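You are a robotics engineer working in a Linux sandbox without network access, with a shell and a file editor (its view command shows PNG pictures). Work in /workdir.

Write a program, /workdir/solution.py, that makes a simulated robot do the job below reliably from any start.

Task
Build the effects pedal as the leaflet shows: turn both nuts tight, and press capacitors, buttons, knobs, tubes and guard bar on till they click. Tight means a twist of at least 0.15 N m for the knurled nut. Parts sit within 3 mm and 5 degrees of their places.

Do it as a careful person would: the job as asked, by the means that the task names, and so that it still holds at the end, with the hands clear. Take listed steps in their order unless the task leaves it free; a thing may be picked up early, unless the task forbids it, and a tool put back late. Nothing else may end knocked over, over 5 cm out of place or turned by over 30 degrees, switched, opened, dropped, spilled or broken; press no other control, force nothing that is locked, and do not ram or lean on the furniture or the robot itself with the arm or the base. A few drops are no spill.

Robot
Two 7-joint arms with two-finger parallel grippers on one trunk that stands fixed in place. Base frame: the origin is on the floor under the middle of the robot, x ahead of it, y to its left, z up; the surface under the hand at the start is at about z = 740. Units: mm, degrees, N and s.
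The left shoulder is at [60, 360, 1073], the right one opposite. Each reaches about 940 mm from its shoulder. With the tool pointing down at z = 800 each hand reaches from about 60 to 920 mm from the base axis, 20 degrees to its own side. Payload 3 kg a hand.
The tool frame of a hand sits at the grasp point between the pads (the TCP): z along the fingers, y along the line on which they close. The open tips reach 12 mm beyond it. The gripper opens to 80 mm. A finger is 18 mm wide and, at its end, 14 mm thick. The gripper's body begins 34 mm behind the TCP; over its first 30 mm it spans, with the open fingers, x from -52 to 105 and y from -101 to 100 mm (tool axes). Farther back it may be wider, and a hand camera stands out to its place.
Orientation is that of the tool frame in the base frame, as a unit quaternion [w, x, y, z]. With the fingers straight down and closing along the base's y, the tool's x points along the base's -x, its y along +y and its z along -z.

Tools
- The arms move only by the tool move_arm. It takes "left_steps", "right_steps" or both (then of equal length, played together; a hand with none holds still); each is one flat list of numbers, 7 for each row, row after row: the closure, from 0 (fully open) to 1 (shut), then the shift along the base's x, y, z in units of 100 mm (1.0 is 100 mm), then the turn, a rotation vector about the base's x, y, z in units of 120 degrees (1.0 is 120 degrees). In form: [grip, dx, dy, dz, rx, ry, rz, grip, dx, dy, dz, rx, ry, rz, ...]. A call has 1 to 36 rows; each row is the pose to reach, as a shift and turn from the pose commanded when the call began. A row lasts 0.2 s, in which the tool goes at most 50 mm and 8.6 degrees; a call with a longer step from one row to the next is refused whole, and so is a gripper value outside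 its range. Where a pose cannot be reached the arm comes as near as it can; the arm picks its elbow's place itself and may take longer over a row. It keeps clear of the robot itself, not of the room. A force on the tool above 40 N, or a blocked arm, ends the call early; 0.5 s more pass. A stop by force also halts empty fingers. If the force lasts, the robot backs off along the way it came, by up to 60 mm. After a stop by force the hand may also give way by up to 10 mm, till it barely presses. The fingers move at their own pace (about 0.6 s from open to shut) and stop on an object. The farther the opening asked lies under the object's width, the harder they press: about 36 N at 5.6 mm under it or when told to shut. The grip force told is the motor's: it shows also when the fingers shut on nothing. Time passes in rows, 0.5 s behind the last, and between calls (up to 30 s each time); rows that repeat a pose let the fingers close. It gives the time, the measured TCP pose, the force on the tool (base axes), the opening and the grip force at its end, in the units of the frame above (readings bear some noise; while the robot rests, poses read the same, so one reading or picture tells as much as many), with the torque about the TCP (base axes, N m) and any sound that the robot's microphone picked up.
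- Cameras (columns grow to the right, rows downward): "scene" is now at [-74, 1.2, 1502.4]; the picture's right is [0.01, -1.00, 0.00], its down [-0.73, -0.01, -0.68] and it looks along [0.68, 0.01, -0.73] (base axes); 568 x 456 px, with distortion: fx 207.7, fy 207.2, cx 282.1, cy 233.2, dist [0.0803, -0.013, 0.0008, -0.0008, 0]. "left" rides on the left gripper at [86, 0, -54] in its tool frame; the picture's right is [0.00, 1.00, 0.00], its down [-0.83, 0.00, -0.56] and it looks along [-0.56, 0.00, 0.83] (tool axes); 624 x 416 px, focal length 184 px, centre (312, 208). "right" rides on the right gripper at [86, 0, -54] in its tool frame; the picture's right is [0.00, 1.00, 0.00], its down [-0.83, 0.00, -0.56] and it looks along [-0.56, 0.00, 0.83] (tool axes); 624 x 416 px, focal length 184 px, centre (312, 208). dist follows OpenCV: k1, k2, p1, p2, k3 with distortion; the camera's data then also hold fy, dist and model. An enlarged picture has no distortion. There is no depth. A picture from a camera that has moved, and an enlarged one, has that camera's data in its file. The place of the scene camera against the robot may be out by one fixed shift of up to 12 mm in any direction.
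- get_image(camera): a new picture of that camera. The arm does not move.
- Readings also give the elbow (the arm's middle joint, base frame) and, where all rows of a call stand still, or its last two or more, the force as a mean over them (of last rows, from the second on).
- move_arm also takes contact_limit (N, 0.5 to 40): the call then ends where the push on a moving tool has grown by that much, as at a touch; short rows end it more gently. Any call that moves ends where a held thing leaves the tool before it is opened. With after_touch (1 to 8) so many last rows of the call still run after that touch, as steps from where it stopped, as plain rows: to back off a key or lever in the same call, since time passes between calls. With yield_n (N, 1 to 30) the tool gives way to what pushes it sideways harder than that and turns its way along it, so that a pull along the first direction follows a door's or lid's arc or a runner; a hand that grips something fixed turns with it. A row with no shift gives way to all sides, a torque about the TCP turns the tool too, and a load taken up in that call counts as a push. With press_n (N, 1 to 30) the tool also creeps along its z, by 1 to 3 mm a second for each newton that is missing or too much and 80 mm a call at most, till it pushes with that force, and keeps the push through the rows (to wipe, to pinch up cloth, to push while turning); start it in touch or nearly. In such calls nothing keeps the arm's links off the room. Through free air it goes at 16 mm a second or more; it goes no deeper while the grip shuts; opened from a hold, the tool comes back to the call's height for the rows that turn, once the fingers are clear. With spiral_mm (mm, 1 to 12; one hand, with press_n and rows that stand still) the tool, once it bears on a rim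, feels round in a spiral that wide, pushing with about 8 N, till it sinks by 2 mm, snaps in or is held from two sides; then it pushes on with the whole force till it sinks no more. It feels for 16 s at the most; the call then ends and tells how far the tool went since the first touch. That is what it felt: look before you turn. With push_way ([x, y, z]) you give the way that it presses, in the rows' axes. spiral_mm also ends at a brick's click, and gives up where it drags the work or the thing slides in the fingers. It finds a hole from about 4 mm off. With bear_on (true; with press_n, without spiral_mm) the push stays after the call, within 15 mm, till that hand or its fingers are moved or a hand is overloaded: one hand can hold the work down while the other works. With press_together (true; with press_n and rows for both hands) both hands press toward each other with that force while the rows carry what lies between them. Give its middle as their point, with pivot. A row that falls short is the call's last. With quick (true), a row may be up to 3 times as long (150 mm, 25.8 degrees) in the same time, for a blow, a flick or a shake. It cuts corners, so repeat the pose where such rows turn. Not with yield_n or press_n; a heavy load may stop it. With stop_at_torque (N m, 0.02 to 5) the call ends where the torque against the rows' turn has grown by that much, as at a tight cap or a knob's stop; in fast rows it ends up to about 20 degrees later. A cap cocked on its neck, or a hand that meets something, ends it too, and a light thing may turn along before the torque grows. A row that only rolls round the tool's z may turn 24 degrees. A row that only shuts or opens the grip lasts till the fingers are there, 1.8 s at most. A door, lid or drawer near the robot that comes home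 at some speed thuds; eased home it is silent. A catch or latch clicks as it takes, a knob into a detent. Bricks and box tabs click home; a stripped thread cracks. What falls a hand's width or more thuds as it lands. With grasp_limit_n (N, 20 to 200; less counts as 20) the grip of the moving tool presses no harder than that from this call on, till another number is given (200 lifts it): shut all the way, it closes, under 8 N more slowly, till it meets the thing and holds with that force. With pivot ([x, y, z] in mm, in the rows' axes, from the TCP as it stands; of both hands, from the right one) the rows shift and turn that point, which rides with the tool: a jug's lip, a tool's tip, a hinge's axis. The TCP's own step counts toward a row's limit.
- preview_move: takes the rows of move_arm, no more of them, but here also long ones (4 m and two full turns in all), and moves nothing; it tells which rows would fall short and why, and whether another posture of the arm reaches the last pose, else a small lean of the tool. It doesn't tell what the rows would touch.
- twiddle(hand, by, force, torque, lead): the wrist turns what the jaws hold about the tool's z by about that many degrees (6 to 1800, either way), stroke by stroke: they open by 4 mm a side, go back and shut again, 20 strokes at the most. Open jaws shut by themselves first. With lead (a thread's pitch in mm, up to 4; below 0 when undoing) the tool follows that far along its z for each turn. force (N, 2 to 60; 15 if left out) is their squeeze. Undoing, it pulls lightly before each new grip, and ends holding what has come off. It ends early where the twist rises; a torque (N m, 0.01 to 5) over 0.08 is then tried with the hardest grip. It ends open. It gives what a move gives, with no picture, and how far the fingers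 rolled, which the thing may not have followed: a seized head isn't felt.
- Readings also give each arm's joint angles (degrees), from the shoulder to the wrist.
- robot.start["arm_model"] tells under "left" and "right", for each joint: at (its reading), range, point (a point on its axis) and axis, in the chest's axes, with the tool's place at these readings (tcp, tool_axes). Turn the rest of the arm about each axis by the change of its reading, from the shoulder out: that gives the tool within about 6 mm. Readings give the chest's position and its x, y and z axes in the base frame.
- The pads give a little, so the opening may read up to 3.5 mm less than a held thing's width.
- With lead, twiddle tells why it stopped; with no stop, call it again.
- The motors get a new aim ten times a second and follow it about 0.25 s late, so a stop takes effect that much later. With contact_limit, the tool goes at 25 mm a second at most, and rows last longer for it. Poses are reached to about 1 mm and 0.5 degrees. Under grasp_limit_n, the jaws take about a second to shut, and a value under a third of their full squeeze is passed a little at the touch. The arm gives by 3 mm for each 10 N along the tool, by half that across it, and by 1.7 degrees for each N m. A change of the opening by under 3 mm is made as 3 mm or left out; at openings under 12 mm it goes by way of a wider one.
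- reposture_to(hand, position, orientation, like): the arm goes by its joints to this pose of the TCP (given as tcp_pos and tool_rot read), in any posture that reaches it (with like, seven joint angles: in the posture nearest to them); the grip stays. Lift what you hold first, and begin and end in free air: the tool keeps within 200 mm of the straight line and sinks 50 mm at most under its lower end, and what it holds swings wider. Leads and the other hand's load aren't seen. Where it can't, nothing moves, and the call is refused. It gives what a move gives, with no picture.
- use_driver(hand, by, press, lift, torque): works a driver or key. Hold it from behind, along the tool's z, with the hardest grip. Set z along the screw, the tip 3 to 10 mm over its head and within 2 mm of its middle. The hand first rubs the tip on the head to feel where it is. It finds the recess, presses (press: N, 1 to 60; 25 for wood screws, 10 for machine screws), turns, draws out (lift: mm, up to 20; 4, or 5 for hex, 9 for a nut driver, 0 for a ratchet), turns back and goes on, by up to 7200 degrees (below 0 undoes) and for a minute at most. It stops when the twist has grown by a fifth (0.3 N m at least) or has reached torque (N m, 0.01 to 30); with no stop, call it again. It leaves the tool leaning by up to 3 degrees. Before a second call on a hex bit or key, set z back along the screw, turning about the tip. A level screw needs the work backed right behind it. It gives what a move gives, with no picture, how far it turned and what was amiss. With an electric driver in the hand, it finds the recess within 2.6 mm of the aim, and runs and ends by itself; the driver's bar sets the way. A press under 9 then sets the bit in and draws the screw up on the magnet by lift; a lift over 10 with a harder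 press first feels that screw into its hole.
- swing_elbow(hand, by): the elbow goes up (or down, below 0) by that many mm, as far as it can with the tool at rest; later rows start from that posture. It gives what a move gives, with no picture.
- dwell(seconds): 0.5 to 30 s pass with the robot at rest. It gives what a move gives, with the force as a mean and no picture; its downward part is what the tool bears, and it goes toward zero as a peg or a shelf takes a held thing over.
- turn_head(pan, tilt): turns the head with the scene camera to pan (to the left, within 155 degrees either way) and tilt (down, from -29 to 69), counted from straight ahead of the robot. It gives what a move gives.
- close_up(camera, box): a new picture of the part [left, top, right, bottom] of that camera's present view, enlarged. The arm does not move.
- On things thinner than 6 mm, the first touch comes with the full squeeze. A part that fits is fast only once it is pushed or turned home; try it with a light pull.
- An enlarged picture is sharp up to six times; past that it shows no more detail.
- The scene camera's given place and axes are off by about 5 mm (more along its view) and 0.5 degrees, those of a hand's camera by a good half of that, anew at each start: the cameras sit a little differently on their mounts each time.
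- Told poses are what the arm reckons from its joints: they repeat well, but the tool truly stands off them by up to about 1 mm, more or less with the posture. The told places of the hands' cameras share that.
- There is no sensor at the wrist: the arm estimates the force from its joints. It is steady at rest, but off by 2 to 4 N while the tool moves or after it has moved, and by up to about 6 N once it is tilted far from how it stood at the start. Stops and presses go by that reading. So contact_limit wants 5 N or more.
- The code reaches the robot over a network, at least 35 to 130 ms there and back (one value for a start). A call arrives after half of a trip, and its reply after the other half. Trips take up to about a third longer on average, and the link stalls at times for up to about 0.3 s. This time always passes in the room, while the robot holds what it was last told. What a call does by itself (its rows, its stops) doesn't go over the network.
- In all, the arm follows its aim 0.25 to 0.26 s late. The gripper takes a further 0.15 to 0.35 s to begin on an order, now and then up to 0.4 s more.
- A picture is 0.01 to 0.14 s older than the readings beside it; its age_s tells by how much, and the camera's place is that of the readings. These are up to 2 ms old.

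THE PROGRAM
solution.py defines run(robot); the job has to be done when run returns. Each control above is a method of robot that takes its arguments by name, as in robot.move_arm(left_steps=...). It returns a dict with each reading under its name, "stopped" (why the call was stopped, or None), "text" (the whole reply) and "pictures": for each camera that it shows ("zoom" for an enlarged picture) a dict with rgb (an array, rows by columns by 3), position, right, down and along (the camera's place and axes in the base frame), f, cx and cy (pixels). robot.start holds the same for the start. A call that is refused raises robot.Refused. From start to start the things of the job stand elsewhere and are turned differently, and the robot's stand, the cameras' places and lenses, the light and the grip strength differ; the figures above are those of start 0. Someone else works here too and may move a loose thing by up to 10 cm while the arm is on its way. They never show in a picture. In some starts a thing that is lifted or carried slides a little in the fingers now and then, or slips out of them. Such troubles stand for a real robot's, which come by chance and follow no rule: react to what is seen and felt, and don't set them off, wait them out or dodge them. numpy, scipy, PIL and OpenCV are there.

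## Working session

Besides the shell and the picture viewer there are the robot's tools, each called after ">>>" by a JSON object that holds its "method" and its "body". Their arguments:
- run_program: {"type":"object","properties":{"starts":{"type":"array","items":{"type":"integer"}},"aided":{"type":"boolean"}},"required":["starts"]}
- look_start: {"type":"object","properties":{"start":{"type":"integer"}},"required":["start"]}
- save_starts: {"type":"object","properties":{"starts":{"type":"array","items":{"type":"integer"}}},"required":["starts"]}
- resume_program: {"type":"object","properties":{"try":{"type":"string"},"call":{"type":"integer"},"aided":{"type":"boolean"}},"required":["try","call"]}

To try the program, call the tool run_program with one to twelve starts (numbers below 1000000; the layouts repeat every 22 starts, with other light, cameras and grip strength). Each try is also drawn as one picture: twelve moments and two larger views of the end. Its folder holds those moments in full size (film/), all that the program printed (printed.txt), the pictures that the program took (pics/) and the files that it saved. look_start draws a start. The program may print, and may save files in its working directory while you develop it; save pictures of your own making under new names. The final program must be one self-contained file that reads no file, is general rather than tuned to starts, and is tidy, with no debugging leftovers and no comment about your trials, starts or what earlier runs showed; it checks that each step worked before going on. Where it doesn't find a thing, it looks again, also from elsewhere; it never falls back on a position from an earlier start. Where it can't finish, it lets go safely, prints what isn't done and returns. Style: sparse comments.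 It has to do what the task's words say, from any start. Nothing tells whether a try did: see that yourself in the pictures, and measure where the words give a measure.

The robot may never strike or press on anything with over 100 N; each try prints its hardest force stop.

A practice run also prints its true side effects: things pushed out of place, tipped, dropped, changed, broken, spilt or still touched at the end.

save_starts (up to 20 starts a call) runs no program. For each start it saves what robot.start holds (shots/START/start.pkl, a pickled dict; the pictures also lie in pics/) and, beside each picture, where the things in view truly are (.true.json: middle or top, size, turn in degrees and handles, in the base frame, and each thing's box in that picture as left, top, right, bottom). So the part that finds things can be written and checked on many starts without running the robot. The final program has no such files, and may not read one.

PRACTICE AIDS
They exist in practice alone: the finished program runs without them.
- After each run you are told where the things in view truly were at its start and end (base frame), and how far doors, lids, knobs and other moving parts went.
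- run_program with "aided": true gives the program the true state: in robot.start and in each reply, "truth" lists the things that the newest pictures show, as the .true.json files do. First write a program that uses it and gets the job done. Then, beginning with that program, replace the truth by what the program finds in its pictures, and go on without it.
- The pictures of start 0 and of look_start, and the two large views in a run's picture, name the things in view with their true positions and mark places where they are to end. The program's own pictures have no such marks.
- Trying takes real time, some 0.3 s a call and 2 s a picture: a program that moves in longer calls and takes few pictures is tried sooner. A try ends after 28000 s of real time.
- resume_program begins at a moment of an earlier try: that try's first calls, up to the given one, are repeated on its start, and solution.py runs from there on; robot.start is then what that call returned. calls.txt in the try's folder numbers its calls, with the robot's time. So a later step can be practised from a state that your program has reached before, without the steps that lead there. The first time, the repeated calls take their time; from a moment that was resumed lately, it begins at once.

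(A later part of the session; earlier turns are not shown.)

```bash
cd /workdir; cat src/35_parts.py src/60_moves.py
```

```text
# ---------------------------------------------------------------- the parts
# Pedal frame: x from the switches toward the tubes, z up from the underside of the base.

SIDES = (-1, 1)
SWITCHES = [(-36, 52 * s) for s in SIDES]


def like(tint, red, blue, width):
    return np.exp(-((tint[..., 0] - red) ** 2 + (tint[..., 1] - blue) ** 2) / width ** 2)


def wooden(tint):
    return like(tint, 0.32, -0.45, 0.2)


def metallic(tint):
    return np.maximum(like(tint, 0.12, -0.09, 0.1), ramp(abs(tint[..., 2]), 0.2, 0.4) * like(tint, 0.1, -0.08, 0.22))


class Kind(Model):
    """A sort of part. The cue rates tints for it and is high at its spots, over a patch of the given radius.
    Rests are the attitudes in which it can lie, each with the height of its origin. Other things can lie on its deck."""

    def __init__(self, name, solids, edges, cue, spots, patch, size, rests, glass=False, deck=None):
        super().__init__(solids, edges, glass)
        self.name, self.cue, self.spots, self.patch = name, cue, vec(*spots), patch
        self.size, self.rests, self.big, self.deck = size, rests, size > 50, deck
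        self.points, self.round = np.concatenate([solid.points for solid in solids]), False

    def distance(self, P):
        return np.min([solid.distance(P) for solid in self.solids], 0)


def yawed(height, step, span=360, R=np.eye(3)):
    return [(turn(Z, yaw) @ R, height) for yaw in np.arange(0, span, step)]


def round_kind(name, r, half, edges, cue, spots, patch, solids=None):
    rests = [(np.eye(3), half)] + yawed(r, 12, 360 if solids else 180, turn(Y, 90))
    kind = Kind(name, solids or [Post(r, (-half, half))], edges, cue, spots, patch, np.hypot(r, half), rests, bool(solids))
    kind.round, kind.radius, kind.half = True, r, half
    return kind


def plain_kind(name, r, half, bevel, tone, cue):
    post = Post(r - 0.1, (bevel - half, half - bevel))
    spots = [0.8 * r * heading(a) + s * half * Z for a in range(0, 360, 60) for s in (-0.7, 0, 0.5)]
    kind = round_kind(name, r, half, lambda eye: [post_outline(post, eye, tone)], cue, spots, r - 1.5)
    kind.opaque = []
    return kind


def base_kind():
    slabs = [Box((-62, 62), (-80, 80), (0, 5)), Box((-59, 59), (-77, 77), (0, 12))]
    bodies = [Box((x - 9.8, x + 9.8), (y - 9.7, y + 9.7), (12, 45)) for x, y in SWITCHES]
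    stems = [Post(r, z, at) for at in SWITCHES for r, z in ((6, (45, 59)), (4, (59, 68)))]
    bracket = [Box((-52.5, -15.5), (20.7 * s, 23.5 * s), (12, 18.5)) for s in SIDES]
    bracket += [Box((-34 + 15.7 * t, -34 + 18.5 * t), (10.1 * s, 23.5 * s), (12, 18.5)) for s in SIDES for t in SIDES]
    standoffs = [Post(4, (12, 17), (x, 62.5 * s)) for x in (4, 48) for s in SIDES]
    pins = [Post(2, (17, 26), (4, 62.5 * s)) for s in SIDES]

    def edges(eye):
        return ([frame((-62, 62), (-80, 80), 4.8, LIGHT, 4)] + [box_outline(b, eye, BLUE) for b in bodies]
                + [box_outline(b, eye, DARK) for b in bracket] + [limbs(p, eye, ANY) for p in stems]
                + [post_outline(p, eye, YELLOW, 12) for p in standoffs])

    return Kind("base", slabs + bodies + stems + bracket + standoffs + pins, edges,
                lambda t: np.maximum(like(t, 0.12, -0.09, 0.12), ramp(t[..., 2], 0.2, 0.4)),
                grid((-8, 8), (-30, 0, 30), [12]), 65, 120, yawed(0, 5), deck=slabs[1])


def board_kind():
    plate = Box((-28, 28), (-68, 68), (0, 2))
    sockets = [Post(11, (2, 22), (14, 24 * s)) for s in SIDES]
    pots, bushes, shafts = ([Post(r, z, (-19, y)) for y in (-44, 0, 44)]
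                            for r, z in ((8, (2, 14)), (4.4, (14, 31)), (3, (31, 42.5))))
    rings = [Post(9.6, (2, 7), (14, 53 * s)) for s in SIDES]

    def edges(eye):
        return ([box_outline(plate, eye, GREEN)] + [post_outline(p, eye, ANY) for p in sockets + pots]
                + [post_outline(p, eye, ANY, 12) for p in shafts] + [limbs(p, eye, YELLOW) for p in bushes]
                + [rim(7.1, 22, DARK, p.at) for p in sockets] + [post_outline(p, eye, -GREEN) for p in rings]
                + [rim(2.7, 2, -GREEN, (-22, 62.5 * s), 12) for s in SIDES])

    return Kind("circuit board", [plate] + sockets + pots + bushes + shafts + rings, edges,
                lambda t: ramp(-t[..., 1], 0.1, 0.22) * ramp(-t[..., 0], -0.08, 0.04),
                grid([-3], (-60, -22, 0, 22, 60), [2]), 55, 80, yawed(4, 6), deck=plate)


def cover_kind():
    shell = Box((-62, 62), (-80, 80), (0, 41.5))
    bushes = [Post(7, (41.5, 46.5), (40, 58 * s)) for s in SIDES]
    holes = [rim(6.8, 41.5, -RED, at) for at in SWITCHES] + [rim(5.4, 41.5, -RED, (7, y), 16) for y in (-44, 0, 44)]
    holes += [rim(12.4, 41.5, -RED, (40, 24 * s), 36) for s in SIDES]
    holes += [rim(r, 46.5, tone, p.at, n) for p in bushes for r, tone, n in ((7, -RED, 20), (3.5, DARK, 12))]
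    return Kind("cover", [shell] + bushes, lambda eye: [box_outline(shell, eye, RED, 4)] + holes,
                lambda t: ramp(t[..., 0], 0.55, 0.8), grid((-20, 20), (-70, -20, 20, 70), [41.5]), 70, 110, yawed(0, 5),
                deck=shell)


def stand_kind():
    posts = [Post(10.75, (0, 10.5), (0, 58 * s)) for s in SIDES]
    spots = [vec(*p.at, 10.5) + 8 * heading(a) for p in posts for a in range(0, 360, 60)]
    return Kind("stand", posts, lambda eye: [post_outline(p, eye, YELLOW) for p in posts], wooden, spots, 9, 70,
                yawed(0, 4, 180))


def bar_kind():
    rods = [Placed(Post(4, (-52, 52)), Pose(19 * Z, turn(X, 90)))]
    rods += [Placed(Post(4, (-40, 21)), Pose(58 * s * Y)) for s in SIDES]

    def edges(eye):
        return [moved(limbs(rod.solid, rod.pose.inv @ eye, ANY), rod.pose) for rod in rods]

    spots = np.vstack([grid([0], range(-50, 51, 10), [19]), grid([0], (-58, 58), range(-35, 16, 10))])
    return Kind("guard bar", rods, edges, metallic, spots, 22, 74, yawed(4, 4, 360, turn(Y, 90)))


def leaflet_kind():
    up = turn(Y, 28) @ Z
    edges = [line(-211 * Y, 211 * Y, -up, -YELLOW, 8)]
    edges += [line(211 * s * Y, 211 * s * Y + 250 * up, s * Y, LIGHT, 8) for s in SIDES]
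    board = Placed(Box((-2, 60), (-213, 213), (-3, 320)), Pose(R=turn(Y, 28)))
    return Kind("leaflet", [board], lambda eye: edges, None, [], 0, 400, yawed(0, 4, 49, turn(Z, -24)), True)


def transformer_kind():
    core, tape = Box((-14.75, 14.75), (-19.8, 19.8), (-11.7, 11.6)), Box((-15.1, 15.1), (-20, 20), (-12.1, 12.1))
    corners = vec((-15.1, -12.1), (15.1, -12.1), (15.1, 12.1), (-15.1, 12.1))
    band = [line((a[0], 8.76 * s, a[1]), (b[0], 8.76 * s, b[1]), s * Y, YELLOW, 2)
            for a, b in zip(corners, np.roll(corners, 1, 0)) for s in SIDES]

    def edges(eye):
        dark, yellow = box_outline(core, eye, DARK, 2), box_outline(tape, eye, YELLOW, 2)
        return [dark[abs(dark[:, 0, 1]) > 9.5], yellow[abs(yellow[:, 0, 1]) < 8]] + band

    kind = Kind("transformer", [Box((-15, 15), (-20, 20), (-12, 12))], edges, lambda t: ramp(-t[..., 1], 0.6, 0.9),
                grid((-8, 0, 8), (-4, 4), (-6, 6)), 9, 28,
                yawed(12, 9, 180) + yawed(15, 9, 180, turn(Y, 90)) + yawed(20, 9, 180, turn(X, 90)))
    kind.opaque = [core]
    return kind


def nut_kind():
    def edges(eye):
        face = 5 if eye[2] > 0 else -5
        side = post_outline(Post(11.6, (-5, 5)), eye, ANY, 16)
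        return [rim(11.6, face, ANY, n=32), rim(6.86, face, ANY), side[side[:, 0, 2] != face]]

    def cue(t):
        return np.maximum(like(t, 0.12, -0.09, 0.1), ramp(t[..., 2], 0.2, 0.4) * like(t, 0.12, -0.09, 0.2))

    kind = round_kind("nut", 12, 5, edges, cue, [9.3 * heading(a) + 5 * Z for a in range(0, 360, 45)], 11)
    kind.opaque = []
    return kind


def tube_kind():
    def edges(eye):
        discs = [arc(8.85, 12.8 * end + 0.6 * s, eye, s * Z, LIGHT) for end in SIDES for s in SIDES]
        return discs + [limbs(Post(10.6, (-15, 17)), eye, ANY, 2.5), limbs(Post(6.9, (-9, 10)), eye, DARK, 2.5),
                        limbs(Post(6.4, (-23, -19.6)), eye, DARK, 1), arc(6.4, -22.4, eye, -Z, DARK),
                        arc(10.3, 17.8, eye, -Z, ANY), arc(8, 25.4, eye, Z, ANY)]

    solids = [Post(6.5, (-27, -17)), Post(10.3, (-17, 19)), Post(7, (19, 31))]
    return round_kind("tube", 10.3, 27, edges, lambda t: ramp(-t[..., 2], 0, 0.25) * like(t, 0.12, -0.1, 0.25),
                      grid([0], [0], (-7, -2, 3, 8)), 9, solids)


def pad_model(width):
    edges = []
    for s in SIDES:
        def y(v):
            return s * (width / 2 + v)

        edges += [line((PAD, y(9.32), -5), (PAD, y(9.32), 6), s * Y, DARK, 0.7),
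                  line((-7, y(8.55), -6.4), (6, y(8.55), -6.4), s * Y, DARK, 0.8),
                  line((7.1, y(1), 9.85), (7.1, y(8), 9.85), Z, DARK, 0.7),
                  line((-PAD, y(1), -6.45), (-PAD, y(7), -6.45), -X, DARK, 0.7)]
    return Model([], lambda eye: edges)


BASE, BOARD, COVER, STAND, BAR = base_kind(), board_kind(), cover_kind(), stand_kind(), bar_kind()
LEAFLET, TRANSFORMER, NUT, TUBE = leaflet_kind(), transformer_kind(), nut_kind(), tube_kind()
CAPACITOR = plain_kind("capacitor", 7, 10, 0.1, BLUE, lambda t: ramp(t[..., 1] - t[..., 0], 0.2, 0.45))
BUTTON = plain_kind("button", 11.5, 7.5, 0.25, DARK, lambda t: ramp(-t[..., 2], 0.2, 0.45) * like(t, 0.12, -0.1, 0.3))
CREAM_KNOB = plain_kind("cream knob", 9.5, 8.5, 0.5, ANY, lambda t: like(t, 0.17, -0.26, 0.13) * ramp(t[..., 2], -0.4, 0))
YELLOW_KNOB = plain_kind("yellow knob", 9.5, 8.5, 0.5, YELLOW, lambda t: ramp(-t[..., 1], 0.6, 0.9))
TEAL_KNOB = plain_kind("teal knob", 9.5, 8.5, 0.5, TEAL, lambda t: ramp(-t[..., 0], 0.1, 0.3) * like(t, t[..., 0], -0.1, 0.3))


# ---------------------------------------------------------------- getting about

TABLE = 740


class Mover:
    """Takes the hands through free air."""

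    def __init__(self, robot):
        self.rig = Rig(robot)
        self.arms = self.rig.arms
        self.bench = Bench(vec(600, 0, TABLE + TRAY))

    def leeway(self, arm, tool):
        """By how much the hand and its load would be clear of the bench and the other hand."""
        bench, other = self.bench, self.rig.other(arm)
        opening = arm.width if arm.load else arm.opening
        P = tool @ np.vstack([BODY, finger_points(round(opening))])
        least = room(bench, tool, opening, [arm.load])
        if arm.load:
            load = tool @ arm.in_hand @ arm.load.kind.points
            least = min(least, bench.over_floor(load).min(), bench.clearance(load, [arm.load]).min())
            P = np.vstack([P, load])
        if norm(other.pose.p - tool.p) < 420:
            P = other.pose.inv @ P
            least = min(least, *(solid.distance(P).min() - 10 for solid in hand_solids(other.width) + wrist_solids()))
        return least

    def routes(self, arm, goal):
        start, level = arm.pose, self.bench.level
        yield [goal]
        for back in (0, 70, 150):
            for height in (0, 120, 170, 240):
                top = max(start.p[2], goal.p[2], level + height)
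                a, b = (Pose((*pose.p[:2], top), pose.R) for pose in (start, goal))
                yield [a, b, goal] if not back else [a, a.shifted(-back * X), b.shifted(-back * X), b, goal]
                if back:
                    yield [a, arm.between(a, b, [0.5])[0].shifted(back * (X if a.p[0] + b.p[0] < 800 else -X)), b, goal]

    def route(self, arm, goal):
        enough = min(14, self.leeway(arm, arm.pose) - 0.5, self.leeway(arm, goal) - 0.5)
        best = -np.inf, None
        for stops in self.routes(arm, goal):
            least, path = np.inf, arm.path(stops, 14)
            for pose in path:
                ends = min(norm(pose.p - arm.pose.p), norm(pose.p - goal.p))
                least = min(least, self.leeway(arm, pose) - max(enough, min(ends / 5, 14)),
                            (arm.slack(pose) + 5) / 5, (520 - arm.slack(pose)) / 5)
                if least <= best[0]:
                    break
            best = max(best, (least, stops), key=lambda option: option[0])
            if least >= 0:
                break
        if best[0] < 0: log('tight route', best[0], enough)  #DEV
        return best[1]

    def reached(self, arm, goal):
        if arm.move(*self.route(arm, goal), step=32 if arm.load else 45):
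            return True
        if "force" in (self.rig.state["stopped"] or ""):
            raise Lost(f"the {arm.name} hand met something on its way")
        return norm(arm.pose.p - goal.p) < 30 and arm.move(goal, step=20)

    def travel(self, arm, goal):
        if self.reached(arm, goal):
            return
        if arm.twisted:
            self.park(arm)
            if self.reached(arm, goal):
                return
        arm.failures.append(goal)
        raise Trouble(f"the {arm.name} arm did not get to its place")

    def park(self, arm):
        if not arm.parked:
            goal = Pose((550, arm.side * 560, self.bench.level + 220), downward(0))
            arm.move(*self.route(arm, goal))
            if arm.twisted and norm(arm.pose.p - goal.p) < 150:
                arm.untwist()
                arm.move(goal)
            arm.parked = norm(arm.pose.p - goal.p) < 50

    def go(self, arm, goal):
        self.park(self.rig.other(arm))
        self.travel(arm, goal)

    def vantage(self, points, distance, sides=None, own=(), arms=None):
        """An arm and a pose from which its camera sees the points well; from one of some sides, if they are given."""
        centre, options = points.mean(0), []
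        for arm in arms or self.arms:
            for side in range(0, 360, 20):
                off = min((abs(wrap(side - wanted)) for wanted in sides), default=0) if sides else 0
                for slope, scale in grid((42, 55, 70), (1, 1.25, 1.6)):
                    eye = centre + scale * distance * turn(heading(side - 90), slope) @ heading(side)
                    for lean in (0, 15):
                        R = turn(heading(side + 90), lean) @ downward(side + 180)
                        tool = Pose(eye - R @ EYE, R)
                        cost = (arm.strain(tool) + off / 12 + 4 * (scale - 1) + abs(slope - (45 if sides else 58)) / 14
                                + 1.5 * arm.parked + norm(tool.p - arm.pose.p) / 400 + lean / 15)
                        options.append((cost, arm, tool, eye))
        best = np.inf, None, None
        for cost, arm, tool, eye in sorted(options, key=lambda option: option[0]):
            if cost >= best[0]:
                break
            if not arm.load and room(self.bench, tool, 80) > 12:
                cost += 12 * self.bench.screened(points, eye, own) + 2 * arm.dread(tool)
                best = min(best, (cost, arm, tool), key=lambda option: option[0])
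        if not best[1]:
            raise Trouble("no place to look from")
        return best[1:]

    def view(self, points, distance, margin, sides=None, own=(), arms=None):
        arm, tool = self.vantage(points, distance, sides, own, arms)
        arm.opening = 80
        self.go(arm, tool)
        return arm.look(points, margin)
```

```bash
cd /workdir; cat src/65_watch.py
```

```text
# ---------------------------------------------------------------- keeping track

# Places for the hands to look from: ahead of the pedal, to its side, above it, and their yaw.
STATIONS = ((-65, 170, 310, 0), (90, 230, 260, 0), (-150, 60, 290, -20), (20, 330, 280, -50))


class Watcher(Mover):
    """Keeps the picture of the bench up to date."""

    def __init__(self, robot):
        super().__init__(robot)
        self.seats = leaflet_steps()
        self.base = None

    @property
    def pedal(self):
        return [self.base] + [seat.thing for seat in self.seats if seat.thing]

    @property
    def outline(self):
        return np.concatenate([thing.points for thing in self.pedal])

    def member(self, kind):
        return next(thing for thing in self.pedal if thing.kind is kind)

    def place(self, seat):
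        return self.member(seat.host).pose @ seat.place

    def pedal_model(self, shown=None):
        """The whole pedal in the frame of its base; with the edges of just one part, if that is given."""
        members = [(thing, self.base.pose.inv @ thing.pose) for thing in self.pedal]
        return Model([Placed(solid, pose) for thing, pose in members for solid in thing.kind.opaque],
                     lambda eye: [moved(np.concatenate(thing.kind.edges(pose.inv @ eye)), pose)
                                  for thing, pose in members if shown in (None, thing)])

    def move_pedal(self, pose):
        for thing in self.pedal[1:]:
            thing.pose = pose @ (self.base.pose.inv @ thing.pose)
        self.base.pose = pose

    def look_at_pedal(self, arm):
        picture = arm.look(self.outline, 4)
        if arm.load:
            picture.blinds.append((arm.pose @ arm.in_hand, arm.load.kind.solids))
        return picture

    def sight_pedal(self, pictures, radius=6):
        """Takes the pedal's place from pictures; tells whether they show it."""
        model, step, swivel = self.pedal_model(), 2 if radius < 20 else 4, min(radius, 42)
        pose = Pose((*self.base.pose.p[:2], self.bench.level), turn(Z, bearing(self.base.pose.R[:, 0])))
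        poses = [pose.nudged(vec(0, 0, 0, 0, 0, yaw)) for yaw in np.arange(-swivel, swivel + 1, 1.5 * step)]
        starts = [pose, sweep(model, poses, pictures, level_shifts(radius, step), step)[0]]
        fit = max((Fit(model, start, pictures, (4, 4, 0.3, 0.1, 0.1, 3), (1.5 * step, 2, 1.2, 0.8, 0.6)) for start in starts),
                  key=lambda f: f.quality)
        log('pedal', [p.id for p in pictures], fit.quality, fit.seen, self.base.pose.gap(fit.pose), 'z', fit.pose.p[2] - self.bench.level)  #DEV
        if fit.quality > 0.4:
            self.move_pedal(fit.pose)
        return fit.quality > 0.4 or radius < 18 and self.sight_pedal(pictures, 18)

    def relocate_pedal(self):
        for sides, radius in ((None, 18), (None, 130), ([90, 270], 130)):
            if self.sight_pedal([self.view(self.outline, 200 + radius, radius, sides, self.pedal)], radius):
                return
        raise Trouble("the pedal is nowhere to be seen")

    def sight_member(self, thing, pictures, spread):
        """Where one part of the pedal shows, given the place of the rest."""
        model, relative = self.pedal_model(thing), self.base.pose.inv @ thing.pose
        own = Model([Placed(solid, relative.inv) for solid in model.opaque],
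                    lambda eye: [moved(e, relative.inv) for e in model.edges(relative @ eye)])
        fit = Fit(own, thing.pose, pictures, spread, (2.5, 1.5, 0.9, 0.6) if spread[2] > 1 else (1.2, 0.8, 0.6))
        log('member', thing.kind.name, fit.quality, fit.seen, thing.pose.gap(fit.pose))  #DEV
        return fit

    def sight_load(self, arm):
        """Takes the load's place between the pads from a picture."""
        kind, tool = arm.load.kind, arm.pose
        expected = tool @ arm.in_hand
        picture = arm.look(expected @ kind.points, 8)
        spread = (3, 3, 3, 4, 4, 4) if kind.big else (1, 0.4, 1, 0.3, 0.5, 0.3)
        fit = Fit(kind, arm.in_hand, [picture], spread, (2, 1.2, 0.8, 0.5), held=True)
        log('load', picture.id, kind.name, fit.quality, fit.seen, arm.in_hand.gap(aligned(kind, fit.pose, arm.in_hand)), true_of(kind.name, (tool @ fit.pose).p))  #DEV
        if fit.quality < 0.6:
            swung = [Pose(tool.p, turn(tool.R[:, 1], a)) @ Pose(-tool.p) @ expected for a in (0, -6, 6, -12, 12, -20, 20, -30, 30)]
            steps = np.arange(-9.6, 9.7, 1.6)
            spread = (3, 3, 3, 4, 4, 4) if kind.big else (1, 0.4, 1, 0.5, 2, 0.5)
            for start in sweep(kind, swung, [picture], grid(steps, [0], steps) @ tool.R.T, 1.6)[:3]:
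                other = Fit(kind, tool.inv @ start, [picture], spread, (2, 1.2, 0.8, 0.5), held=True)
                if other.quality > max(fit.quality + 0.25, 0.65):
                    fit = other
                    log('SLID', fit.quality, fit.seen, arm.in_hand.gap(aligned(kind, fit.pose, arm.in_hand)))  #DEV
        if fit.quality > 0.45:
            arm.in_hand = aligned(kind, fit.pose, arm.in_hand)

    def set_camera(self, arm):
        """Learns how the camera sits on the hand from where it shows the open pads."""
        picture = arm.look(arm.pose @ grid((-9, 9), (-55, 55), (-7, 12)), 4)
        picture.blinds, model, steps = (), pad_model(arm.width), np.arange(-8, 8.1, 1.25)
        start = sweep(model, [picture.tool], [picture], grid(steps, steps, steps), 1.25)[0]
        fit = Fit(model, start, [picture], (4, 4, 4, 0.2, 0.2, 0.2), (1.5, 1, 0.6, 0.5))
        log('pads', arm.name, fit.quality, picture.tool.gap(fit.pose))  #DEV
        if fit.quality > 0.75:
            arm.mount.pose = fit.pose.inv @ picture.camera
        return fit.quality > 0.75

    def level_camera(self, arm):
        """Turns the camera about the pads till the base lies level; gives the base's pose."""
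        tools = [Pose(self.base.pose.p + vec(-back, arm.side * aside, 200) - R @ EYE, R)
                 for back, aside, lean, yaw in grid((55, 90, 130), (0, 50), (0, -15), (0, -25, -50))
                 for R in [turn(Z, yaw * arm.side) @ turn(Y, lean) @ DOWN]]
        tools.sort(key=lambda tool: arm.strain(tool) + angle(tool @ EYE - self.base.pose.p, Z) / 10)
        for tool in tools[:9:4]:
            self.go(arm, tool)
            if self.set_camera(arm):
                break
        picture = arm.look(self.base.points, 18)
        start = locate(BASE, self.base.pose.p, [picture], self.bench, 20).pose
        fit = Fit(BASE, start, [picture], (5, 5, 5, 1.5, 1.5, 2), (4, 3, 2, 1.2, 0.8, 0.6))
        if fit.quality < 0.4:
            raise Lost("the base is not where it seemed to be")
        tool = picture.tool.p
        level = Pose(tool, swing(fit.pose.axis, Z)) @ Pose(-tool)
        arm.mount.pose = picture.tool.inv @ level @ picture.camera
        log('level', arm.name, fit.quality, (level @ fit.pose).p, rotvec(level.R))  #DEV
        return level @ fit.pose

    def find_base(self):
        for x, y in ((480, 200), (620, 180), (380, 260), (560, 330)):
            found = []
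            for arm in self.arms:
                self.travel(arm, Pose((x, arm.side * y, self.bench.level + 330), downward(0)))
            for arm in self.arms:
                picture = arm.look(grid((x - 110, x + 360), (-220, 220), [self.bench.level]))
                if not arm.mount.cast.any():
                    arm.mount.cast = mat_tint(picture, self.bench.cells[::6, ::6].reshape(-1, 3))
                found += View([picture], self.bench).sightings(BASE, 4)
            log('find', [(round(t.score, 2), t.pose.p.round()) for t in found])  #DEV
            if found and best(found).score > 0.4:
                return best(found)
        raise Trouble("the pedal's base is nowhere to be seen")

    def set_up(self):
        """Finds the pedal's base, learns the cameras from it, and maps the bench around it."""
        self.base = self.find_base()
        self.bench.things = [self.base]
        poses = [self.level_camera(arm) for arm in self.arms]
        self.base.pose = poses[0].toward(poses[1], 0.5)
        self.bench = bench = Bench(self.base.pose.p.copy())
        bench.things, tiles, wide = [self.base], [], []
        for arm, pictures in self.overview(*STATIONS[0]):
            tiles.append(pictures)
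            wide.append(arm.look(arm.pose @ grid([0], (-900, 900), [0])))
            arm.mount.cast = mat_tint(wide[-1], bench.middle + grid(range(-130, 131, 10), range(-250, 251, 10), [0]))
        bench.things.append(find_leaflet(bench, wide))
        find_mat(bench, [View(pictures, bench, 0) for pictures in tiles])
        views = [View(pictures, bench) for pictures in tiles]
        wanted = {STAND: 1} | Counter(seat.kind for seat in self.seats if seat.kind is not BAR)
        take_stock(bench, views, wanted)
        bench.things += find_holders(bench, views)
        self.search(wanted, wanted, STATIONS[1:])

    def overview(self, ahead, aside, height, yaw):
        """Each arm with its pictures of its half of the bench."""
        x, y, z = middle = self.bench.middle
        for arm in self.arms:
            tool = Pose((np.clip(x + ahead, 330, 780), y + arm.side * aside, z + height), downward(yaw * arm.side))
            if np.isfinite(arm.strain(tool)):
                arm.opening = 80
                self.go(arm, tool)
                yield arm, [arm.look(middle + grid(xs, arm.side * vec(*ys), [0]))
                            for xs in ((-240, -5), (-35, 215)) for ys in ((-60, 180), (150, 400))]

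    def rounds(self, stations):
        """Views of the bench from one place after another; in between, views on and around the pedal."""
        for k, station in enumerate(stations):
            yield [View(pictures, self.bench) for _, pictures in self.overview(*station)]
            for side in (180, 90, 270, 0) if k == 1 else ():
                pictures = [self.view(self.outline, 210, 45, [side], self.pedal)]
                top = [thing for thing in self.pedal if thing.kind.deck][-1]
                yield [View(pictures, self.bench), View(pictures, self.bench, on=top)]

    def search(self, wanted, needed, stations):
        """Looks for the wanted things till those of the needed kinds are all found."""
        rounds = self.rounds(stations)
        log('stock', *[f'{t.kind.name[:5]} {t.score:.2f} {t.pose.p.round()}' for t in self.bench.things if not t.fixed])  #DEV
        while any(len(self.bench.of(kind)) < wanted[kind] for kind in needed):
            views = next(rounds, None)
            if views is None:
                return self.bench.mistakes.clear()
            take_stock(self.bench, views, wanted)
            log('stock', *[f'{t.kind.name[:5]} {t.score:.2f} {t.pose.p.round()}' for t in self.bench.things if not t.fixed])  #DEV

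    def survey(self, needed):
        """Finds the pedal and the loose parts afresh, above all those of one kind."""
        self.relocate_pedal()
        wanted = {STAND: 1} | Counter(seat.kind for seat in self.seats if seat.kind is not BAR or needed is BAR)
        self.bench.things = [thing for thing in self.bench.things if thing.fixed or thing.kind not in wanted]
        self.search(wanted, [needed], STATIONS)

    def landmark(self, thing):
        """What shows best where a thing is: for the bar its stand, as long as it is in there."""
        stands = self.bench.of(STAND) if thing.kind is BAR and thing.pose.axis[2] > 0.9 else []
        return next((stand for stand in stands if norm(stood(stand).p - thing.pose.p) < 12), thing)

    def blinded(self, picture, own):
        """The picture, less what other things hide."""
        picture.blinds = [*picture.blinds, *((t.pose, t.kind.opaque) for t in self.bench.things
                                             if t.kind.big and t not in own and t.kind.edges)]
        return picture

    def update(self, thing, pictures, radius=8):
        """Takes a thing's place from close pictures."""
        shown = self.landmark(thing)
        seen = refine(shown, [self.blinded(p, [thing, shown]) for p in pictures], self.bench, radius)
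        log('see', thing.kind.name, [p.id for p in pictures], seen.score, seen.pose.p, shown.pose.gap(aligned(seen.kind, seen.pose, shown.pose)), 'tilt', angle(seen.pose.axis, Z), true_of(thing.kind.name, seen.pose.p))  #DEV
        if seen.score < 0.4:
            if not thing.inspected:
                self.bench.mistakes.append((thing.kind, thing.pose.p))
            raise Lost(f"the {thing.kind.name} is not where it was seen")
        shown.pose = aligned(shown.kind, seen.pose, shown.pose)
        if shown is not thing:
            thing.pose = stood(shown)

    def inspect(self, thing):
        """Makes sure of a thing from close by: where it lies, which end is its top, and what lies next to it."""
        kind, bench = thing.kind, self.bench
        own = [thing, self.landmark(thing)]
        ends = [bearing(s * thing.pose.axis) + a for s in SIDES for a in (-25, 25)]
        plain = kind.round and kind not in (TUBE, NUT)
        sides = ends if plain and abs(thing.pose.axis[2]) < 0.6 else None
        distance = 130 + 0.9 * kind.size
        pictures = [self.view(thing.points, distance, 14 if kind.big else 32, sides, own)]
        self.update(thing, pictures, 10)
        marks = top_marks(thing, pictures[0]) if plain else 1
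        tilted = norm(thing.pose.gap(at_rest(kind, thing.pose, bench))[3:]) > (8 if kind.big else 3)
        if abs(marks) < 0.5 or (tilted or kind is BAR) and own[1] is thing:
            first = bearing(pictures[0].camera.p - thing.pose.p)
            ends = [bearing(s * thing.pose.axis) + a for s in SIDES for a in (-30, 0, 30)]
            sides = [side for side in ends if abs(wrap(side - first)) > 40] if abs(marks) < 0.5 else [first - 80, first + 80]
            pictures.append(self.view(thing.points, distance, 25, sides, own))
            self.update(thing, pictures)
            marks = sum(top_marks(thing, picture) for picture in pictures) if plain else 1
        log('marks', marks)  #DEV
        if marks < 0 or kind in (NUT, TRANSFORMER) and thing.pose.axis[2] < 0:
            thing.pose = flipped(thing.pose)
        for other in bench.things:
            if other not in own and not other.fixed and other.kind is not BAR and other.distance(thing.points).min() < 45:
                fit = Fit(other.kind, other.pose, pictures[:1], (2, 2, 0.5, 2, 2, 3), (2.5, 1.5, 1))
                if fit.quality > 0.55 and fit.seen > 0.4:
                    other.pose = fit.pose
        thing.inspected = True
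```

```bash
cd /workdir; cat src/50_plans.py
```

```text
# ---------------------------------------------------------------- grasps and plans

HOVER = 42


class Grasp:
    """The tool's pose in a part's frame, and the part's width between the pads.
    Tipped is how the tool leans when it lets go, if the part is to topple then."""

    def __init__(self, hold, width, cost, gaps=(10, 5)):
        self.hold, self.width, self.cost, self.gaps = hold, width, cost, gaps
        self.tipped, self.in_holes = None, False
        self.least = width - 4.5

    def way_out(self, tool):
        return -tool.axis if self.in_holes else rise(tool)


class Seat:
    """A part's place on its host; entry is how far above that place it first meets the host."""

    def __init__(self, kind, host, place, entry):
        self.kind, self.host, self.place, self.entry = kind, host, Pose(place), entry
        self.snaps = kind not in (BOARD, TRANSFORMER, COVER, NUT)
        self.thing, self.done, self.tries = None, False, 0


def leaflet_steps():
    steps = [(BOARD, BASE, [(26, 0, 18.4)], 9),
             (TRANSFORMER, BASE, [(-34, 0, 23.5)], 7),
             (CAPACITOR, BOARD, [(14, 53 * s, 12) for s in SIDES], 5),
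             (COVER, BASE, [(0, 0, 6.3)], 62),
             (NUT, BASE, [(*at, 52.8) for at in SWITCHES], 20),
             (BUTTON, BASE, [(*at, 68.5) for at in SWITCHES], 7),
             (CREAM_KNOB, BOARD, [(-19, 44, 40)], 11),
             (YELLOW_KNOB, BOARD, [(-19, 0, 40)], 11),
             (TEAL_KNOB, BOARD, [(-19, -44, 40)], 11),
             (TUBE, BOARD, [(14, 24 * s, 42) for s in SIDES], 15),
             (BAR, COVER, [(40, 0, 78)], 8)]
    return [Seat(kind, host, place, entry) for kind, host, places, entry in steps for place in places]


def pad_reach(R, direction):
    """How far the pads stand out from the TCP in a direction."""
    P = finger_points(0)
    return float(((P[P[:, 2] > -8] * vec(1, 0, 1)) @ R.T @ direction).max())


def from_above(point, width, yaw, lean, cost, gaps=(10, 5)):
    """A grasp from a part's top whose lowest pad corner is level with the point."""
    R = turn(Z, yaw) @ turn(Y, lean) @ DOWN
    return Grasp(Pose(vec(*point) + pad_reach(R, -Z) * Z, R), width, cost + abs(lean) / 10, gaps)


def from_side(kind, R, cost, offset=(0, 0, 0)):
    """A grasp of a round part that lies with its x down. One that is askew may turn the part square."""
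    along, length, diameter = abs(R[2, 1]), 2 * kind.half + 3 * (kind is TUBE), 2 * kind.radius
    across = np.sqrt(1 - min(along, 1) ** 2)
    width = (diameter + 2 * PAD * along) / across if kind is TUBE and along < 0.9 else length * along + diameter * across
    grasp = Grasp(Pose(vec(*offset) + (kind.radius - 1.6 - pad_reach(R, X)) * X, R), width, cost)
    if min(along, across) > 0.1:
        grasp.least = min(length, diameter) - 4.5
    return grasp


def by_rods(places, leans):
    """Grasps of the bar as it lies with its x down, at places given as y, z and yaw."""
    return [Grasp(Pose(vec(depth - pad_reach(R, X), y, z), R), 8, abs(lean) / 8 + (7 - depth) / 2, (16, 8))
            for y, z, yaw in places for lean in leans for depth in (7, 4.5, 2.6)
            for R in [turn(X, yaw) @ SIDEWAYS @ turn(Y, lean)]]


def through_holes(yaw, lean):
    """The cover, by the web between the holes for the tubes."""
    R = turn(Z, yaw) @ turn(Y, lean) @ DOWN
    grasp = Grasp(Pose(vec(40, 0, 40.5) - 6 * R[:, 2], R), 30, abs(lean) / 4, [4])
    grasp.in_holes = True
    return grasp


SIDEWAYS = np.array([-Z, Y, X]).T


def over_bar(lean, cost):
    R = turn(Y, lean) @ downward(90)
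    return Grasp(Pose(19 * Z - 3 * R[:, 2], R), 8, cost, [14])


@cache
def taking_grasps(kind):
    """For the top of a part that the other hand holds out."""
    if kind is BAR:
        return seating_grasps(kind)[:3]
    return [from_above((0, 0, 1), 2 * kind.radius, 0, lean, 0) for lean in ([0] if kind is NUT else [0, 10, 20])]


@cache
def giving_grasps(kind):
    """For the lower half of a lying part."""
    if kind is BAR:
        return by_rods([(58 * s, -8, 0) for s in SIDES], (0, -12, 12))
    return [from_side(kind, R, lean / 8, (0, 0, -1 - pad_reach(R, Z)))
            for lean in (0, 12) for R in [SIDEWAYS @ turn(Y, -lean)]]


@cache
def seating_grasps(kind):
    leans = (0, -10, 10, -20, 20, -30, 30)
    if kind is BOARD:
        return [from_above((14, 0, 8.5), 70, yaw, lean, 0) for yaw in (0, 180) for lean in leans]
    if kind is COVER:
        return [through_holes(180, lean) for lean in (0, -8, 8, -16, 16)]
    if kind is TRANSFORMER:
        return [from_above((0, 0, z), width, yaw, lean, z / 4) for width, yaw in ((30, 90), (40, 0))
                for z in (0, 3, 5) for lean in leans]
    if kind is BAR:
        return [over_bar(lean, abs(lean) / 10) for lean in leans]
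    feet = {CAPACITOR: (7.5, 11), NUT: (1.6, 3), BUTTON: (2.5, 5), TUBE: [28]}.get(kind, (3, 6))
    return [from_above((0, 0, foot - kind.half), 2 * kind.radius, 0, lean, (foot - feet[0]) / 3)
            for foot in feet for lean in ([0] if kind is NUT else leans)]


@cache
def pressing_grasps(kind):
    """The shut fingertips on a part's top."""
    top = kind.points[:, 2].max() + 1.5
    return [from_above((0, 0, top), 0, 90, lean, 0, [0]) for lean in (0, -10, 10, -20, 20, -30, 30)]


@cache
def fetching_grasps(kind):
    """Every grasp that serves to carry a part elsewhere."""
    leans, offsets = (0, -12, 12, -24, 24, -34, 34, -44, 44), (0, -5, 5)
    if kind is TRANSFORMER:
        return [from_above(x * heading(yaw) + z * Z, width, yaw, lean, (z + 6 + abs(x)) / 3)
                for width, yaw in ((30, 90), (40, 0)) for z in (-6, 0, 4) for lean in leans for x in offsets]
    if kind is COVER:
        return seating_grasps(kind) + [through_holes(0, lean) for lean in (0, -8, 8)]
    if kind is BAR:
        places = [(58 * s, -8, yaw) for s in SIDES for yaw in (0, 180)] + list(grid((0, -32, 32), [19], (90, 270)))
        upright = [over_bar(lean, 6 - abs(lean) / 10) for lean in (-42, -30, -18, 18, 30, 42)]
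        for grasp in upright:
            grasp.tipped = turn(X, 30 * np.sign(grasp.hold.axis[0]))
        return upright + by_rods(places, leans)
    if not kind.round:
        return seating_grasps(kind)
    upright = [from_above((x, 0, foot - kind.half), 2 * kind.radius, 0, lean, (foot + abs(x)) / 3)
               for foot in (1.6, kind.half) for lean in leans for x in offsets]
    if kind is TUBE:
        sides = [(0, 0, offsets + (-12, 12)), (90, 3, [0])]
        sides += [(s * a, 2 + a / 15, (0, -7, 7)) for a in (15, 30, 45) for s in SIDES]
    else:
        sides = [(0, 0, offsets), (90, 1, offsets)] + [(a, 6 - abs(wrap(a - 45, 90)) / 10, [0]) for a in range(0, 180, 15) if a % 90]
    return upright + [from_side(kind, R, cost + abs(lean) / 10 + abs(x) / 3 + high / 2,
                                vec(-high, 0, x + 1.5) if kind is TUBE else turn(X, yaw) @ vec(-high, 0, x))
                      for side, cost, xs in sides for yaw in (side, side + 180) for lean in leans
                      for x in xs for high in (0, 2.5) for R in [turn(X, yaw) @ SIDEWAYS @ turn(Y, lean)]]


@cache
def righting_grasps(kind):
    """For a part that stands on a wrong face. Taken well aslant, it can be toppled onto the next one."""
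    if kind is TRANSFORMER:
        faces = [(turn(axis, a), yaw + b, height, width, 12) for axis, yaw, height, width in ((Y, 0, 15, 40), (X, 90, 20, 30))
                 for a in (-90, 90) for b in (0, 180)]
    else:
        faces = [(turn(X, 180), 0, kind.half, 2 * kind.radius, kind.radius)]
    grasps = []
    for up, yaw, height, width, thickness in faces:
        for lean in (44, 0, 20, -20):
            aside = max(0, 12 - thickness) * (lean > 40)
            grasp = from_above(aside * heading(yaw) + (max(-height, height - 22) + 1.6) * Z, width, yaw, lean, 8 * (lean < 40))
            grasp.hold, grasp.tipped = Pose(R=up.T) @ grasp.hold, turn(Y, -27) if lean > 40 else None
            grasps.append(grasp)
    return grasps


def upset(thing):
    z = thing.pose.axis[2]
    return z < -0.6 if thing.kind.round else thing.kind is TRANSFORMER and z < 0.6


def alike(kind, pose):
    """The poses that a part of this kind can't be told from."""
    if kind.round and abs(pose.axis[2]) < 0.95:
        pose = Pose(pose.p, pose.R @ turn(Z, bearing(-pose.R[2])))
    step = 15 if kind.round else 180 if kind in (TRANSFORMER, BAR) else 360
    return [pose @ Pose(R=turn(Z, yaw)) for yaw in range(0, 360, step)]


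def rise(tool):
    """The steepest way up between the pads."""
    return unit(Z - tool.R[:, 1] * tool.R[2, 1])


def room(bench, tool, opening, ignore=(), own=None):
    """By how much the hand is clearer of everything than it has to be, in mm."""
    fingers, body = tool @ finger_points(round(opening)), tool @ BODY
    return min(4 * (bench.over_floor(fingers).min() - 0.8), bench.clearance(fingers, (own, *ignore)).min() - 1.2,
               bench.over_floor(body).min() - 4, bench.clearance(body, ignore).min() - 4)


def access(bench, tool, grasp, gaps, ignore=(), own=None):
    """The cost and the opening of coming down to a grasp."""
    best = np.inf, None
    for k, gap in enumerate(gaps):
        least = room(bench, tool, grasp.width + gap, ignore, own)
        for height, extra in ((0, 0), (8, gap), (20, gap), (HOVER, gap)):
            if least > 0:
                least = min(least, room(bench, tool.shifted(height * grasp.way_out(tool)), grasp.width + extra, ignore, own))
        if least > 0:
            best = min(best, (k + 3 * ramp(least, 3, 0), grasp.width + gap))
    return best


class Reach:
    """A way for an arm to have a part in a grasp."""

    def __init__(self, cost, arm, grasp, pose, opening=None):
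        self.cost, self.arm, self.grasp, self.pose, self.opening = cost, arm, grasp, pose, opening
        self.tool = pose @ grasp.hold


def best_reach(bench, choices, poses, gaps=None, ignore=(), own=None):
    """The cheapest reach among (arm, grasp, further cost) choices and the part's poses, or None."""
    options = [Reach(cost + arm.strain(pose @ grasp.hold), arm, grasp, pose)
               for arm, grasp, cost in choices for pose in poses if pose.R[2] @ grasp.hold.axis < -0.6]
    best = None
    for option in sorted(options, key=lambda o: o.cost):
        if option.cost >= (best.cost if best else np.inf):
            break
        cost, option.opening = access(bench, option.tool, option.grasp, gaps or option.grasp.gaps, ignore, own)
        option.cost += cost + option.arm.dread(option.tool)
        if own and np.isfinite(cost):
            eye = option.tool.shifted(HOVER * rise(option.tool)) @ EYE
            option.cost += 6 * bench.screened(option.pose @ own.kind.points, eye, [own])
        if option.cost < (best.cost if best else np.inf):
            best = option
    return best


class Planner:
    """Finds ways from where a part lies to one of some open seats."""

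    def __init__(self, bench, arms, kind, seats):
        self.bench, self.arms, self.kind, self.seats, self.known = bench, arms, kind, seats, {}

    def seating(self, arm, grasp):
        if (arm, grasp) not in self.known:
            poses = [pose for seat in self.seats for pose in alike(self.kind, seat)]
            ignore = self.bench.of(BOARD) if self.kind is COVER else ()
            self.known[arm, grasp] = best_reach(self.bench, [(arm, grasp, grasp.cost)], poses, [4.4], ignore)
        return self.known[arm, grasp]

    def taking(self, arm):
        return min(filter(None, (self.seating(arm, grasp) for grasp in taking_grasps(self.kind))),
                   key=lambda reach: reach.cost, default=None)

    def lying(self, pose):
        return (self.kind.round or self.kind is BAR) and abs(pose.axis[2]) < 0.6

    def pick(self, thing, pose):
        """The pick from which the part gets to a seat without being put down."""
        if self.kind is TRANSFORMER and pose.axis[2] < 0:
            pose = flipped(pose)
        if self.lying(pose):
            choices = [(giver, grasp, grasp.cost + seating.cost) for giver, taker in (self.arms, self.arms[::-1])
                       if (seating := self.taking(taker)) for grasp in giving_grasps(self.kind)]
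        else:
            choices = [(arm, grasp, seating.cost) for arm in self.arms for grasp in seating_grasps(self.kind)
                       if (seating := self.seating(arm, grasp))]
        return best_reach(self.bench, choices, alike(self.kind, pose), own=thing)


def fetching(bench, arms, thing):
    grasps = (righting_grasps if upset(thing) else fetching_grasps)(thing.kind)
    choices = [(arm, grasp, grasp.cost) for arm in arms for grasp in grasps]
    return best_reach(bench, choices, alike(thing.kind, thing.pose), own=thing)


def free_spots(bench, thing):
    """Points on bare mat with room for the thing, those that both arms reach well first."""
    bare = cv2.distanceTransform(np.pad(bench.bare, 1).astype(np.uint8), cv2.DIST_L2, 3)[1:-1, 1:-1] * CELL
    P, bare = bench.cells[::10, ::10].reshape(-1, 3), bare[::10, ::10].ravel()
    radius = thing.kind.size * (0.5 if thing.kind.big else 1)
    spare = np.minimum(bare - 0.6 * radius, bench.clearance(P + 8 * Z, [thing], 120) - radius)
    cost = np.hypot(0.7 * (P[:, 0] - 540), P[:, 1]) / 50 + 5 * ramp(spare, 35, 5)
    spots = []
    for k in np.argsort(cost):
        if spare[k] > 5 and all(norm(P[k] - p) > 40 for p in spots):
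            spots.append(P[k])
    return spots


def putting(bench, arm, grasp, thing, onward=None):
    """Where the arm can put down a part that it has in a grasp; best where onward(pose) finds a cheap next pick."""
    kind, found, topples = thing.kind, [], grasp.tipped is not None
    held = (grasp.tipped @ DOWN if topples else DOWN) @ grasp.hold.R.T
    flat, height = resting(kind, held)
    lift = 1.5 - (np.vstack([kind.points, grasp.hold @ finger_points(round(grasp.width) + 8)]) @ held[2]).min()
    for k, spot in enumerate(free_spots(bench, thing)[:25]):
        for yaw in range(0, 360, 45):
            rest = Pose(spot + height * Z, turn(Z, yaw) @ flat)
            there = Pose(spot + lift * Z, turn(Z, yaw) @ held) if topples else rest
            if bench.clearance(rest @ kind.points, [thing]).min() > 4:
                reach = best_reach(bench, [(arm, grasp, k / 3)], [there], [4 if grasp.in_holes else 6], [thing])
                following = reach and (onward(rest) if onward else reach)
                if following:
                    reach.cost += following.cost
                    found.append(reach)
        if len(found) > 5:
            break
    return min(found, key=lambda reach: reach.cost, default=None)
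```

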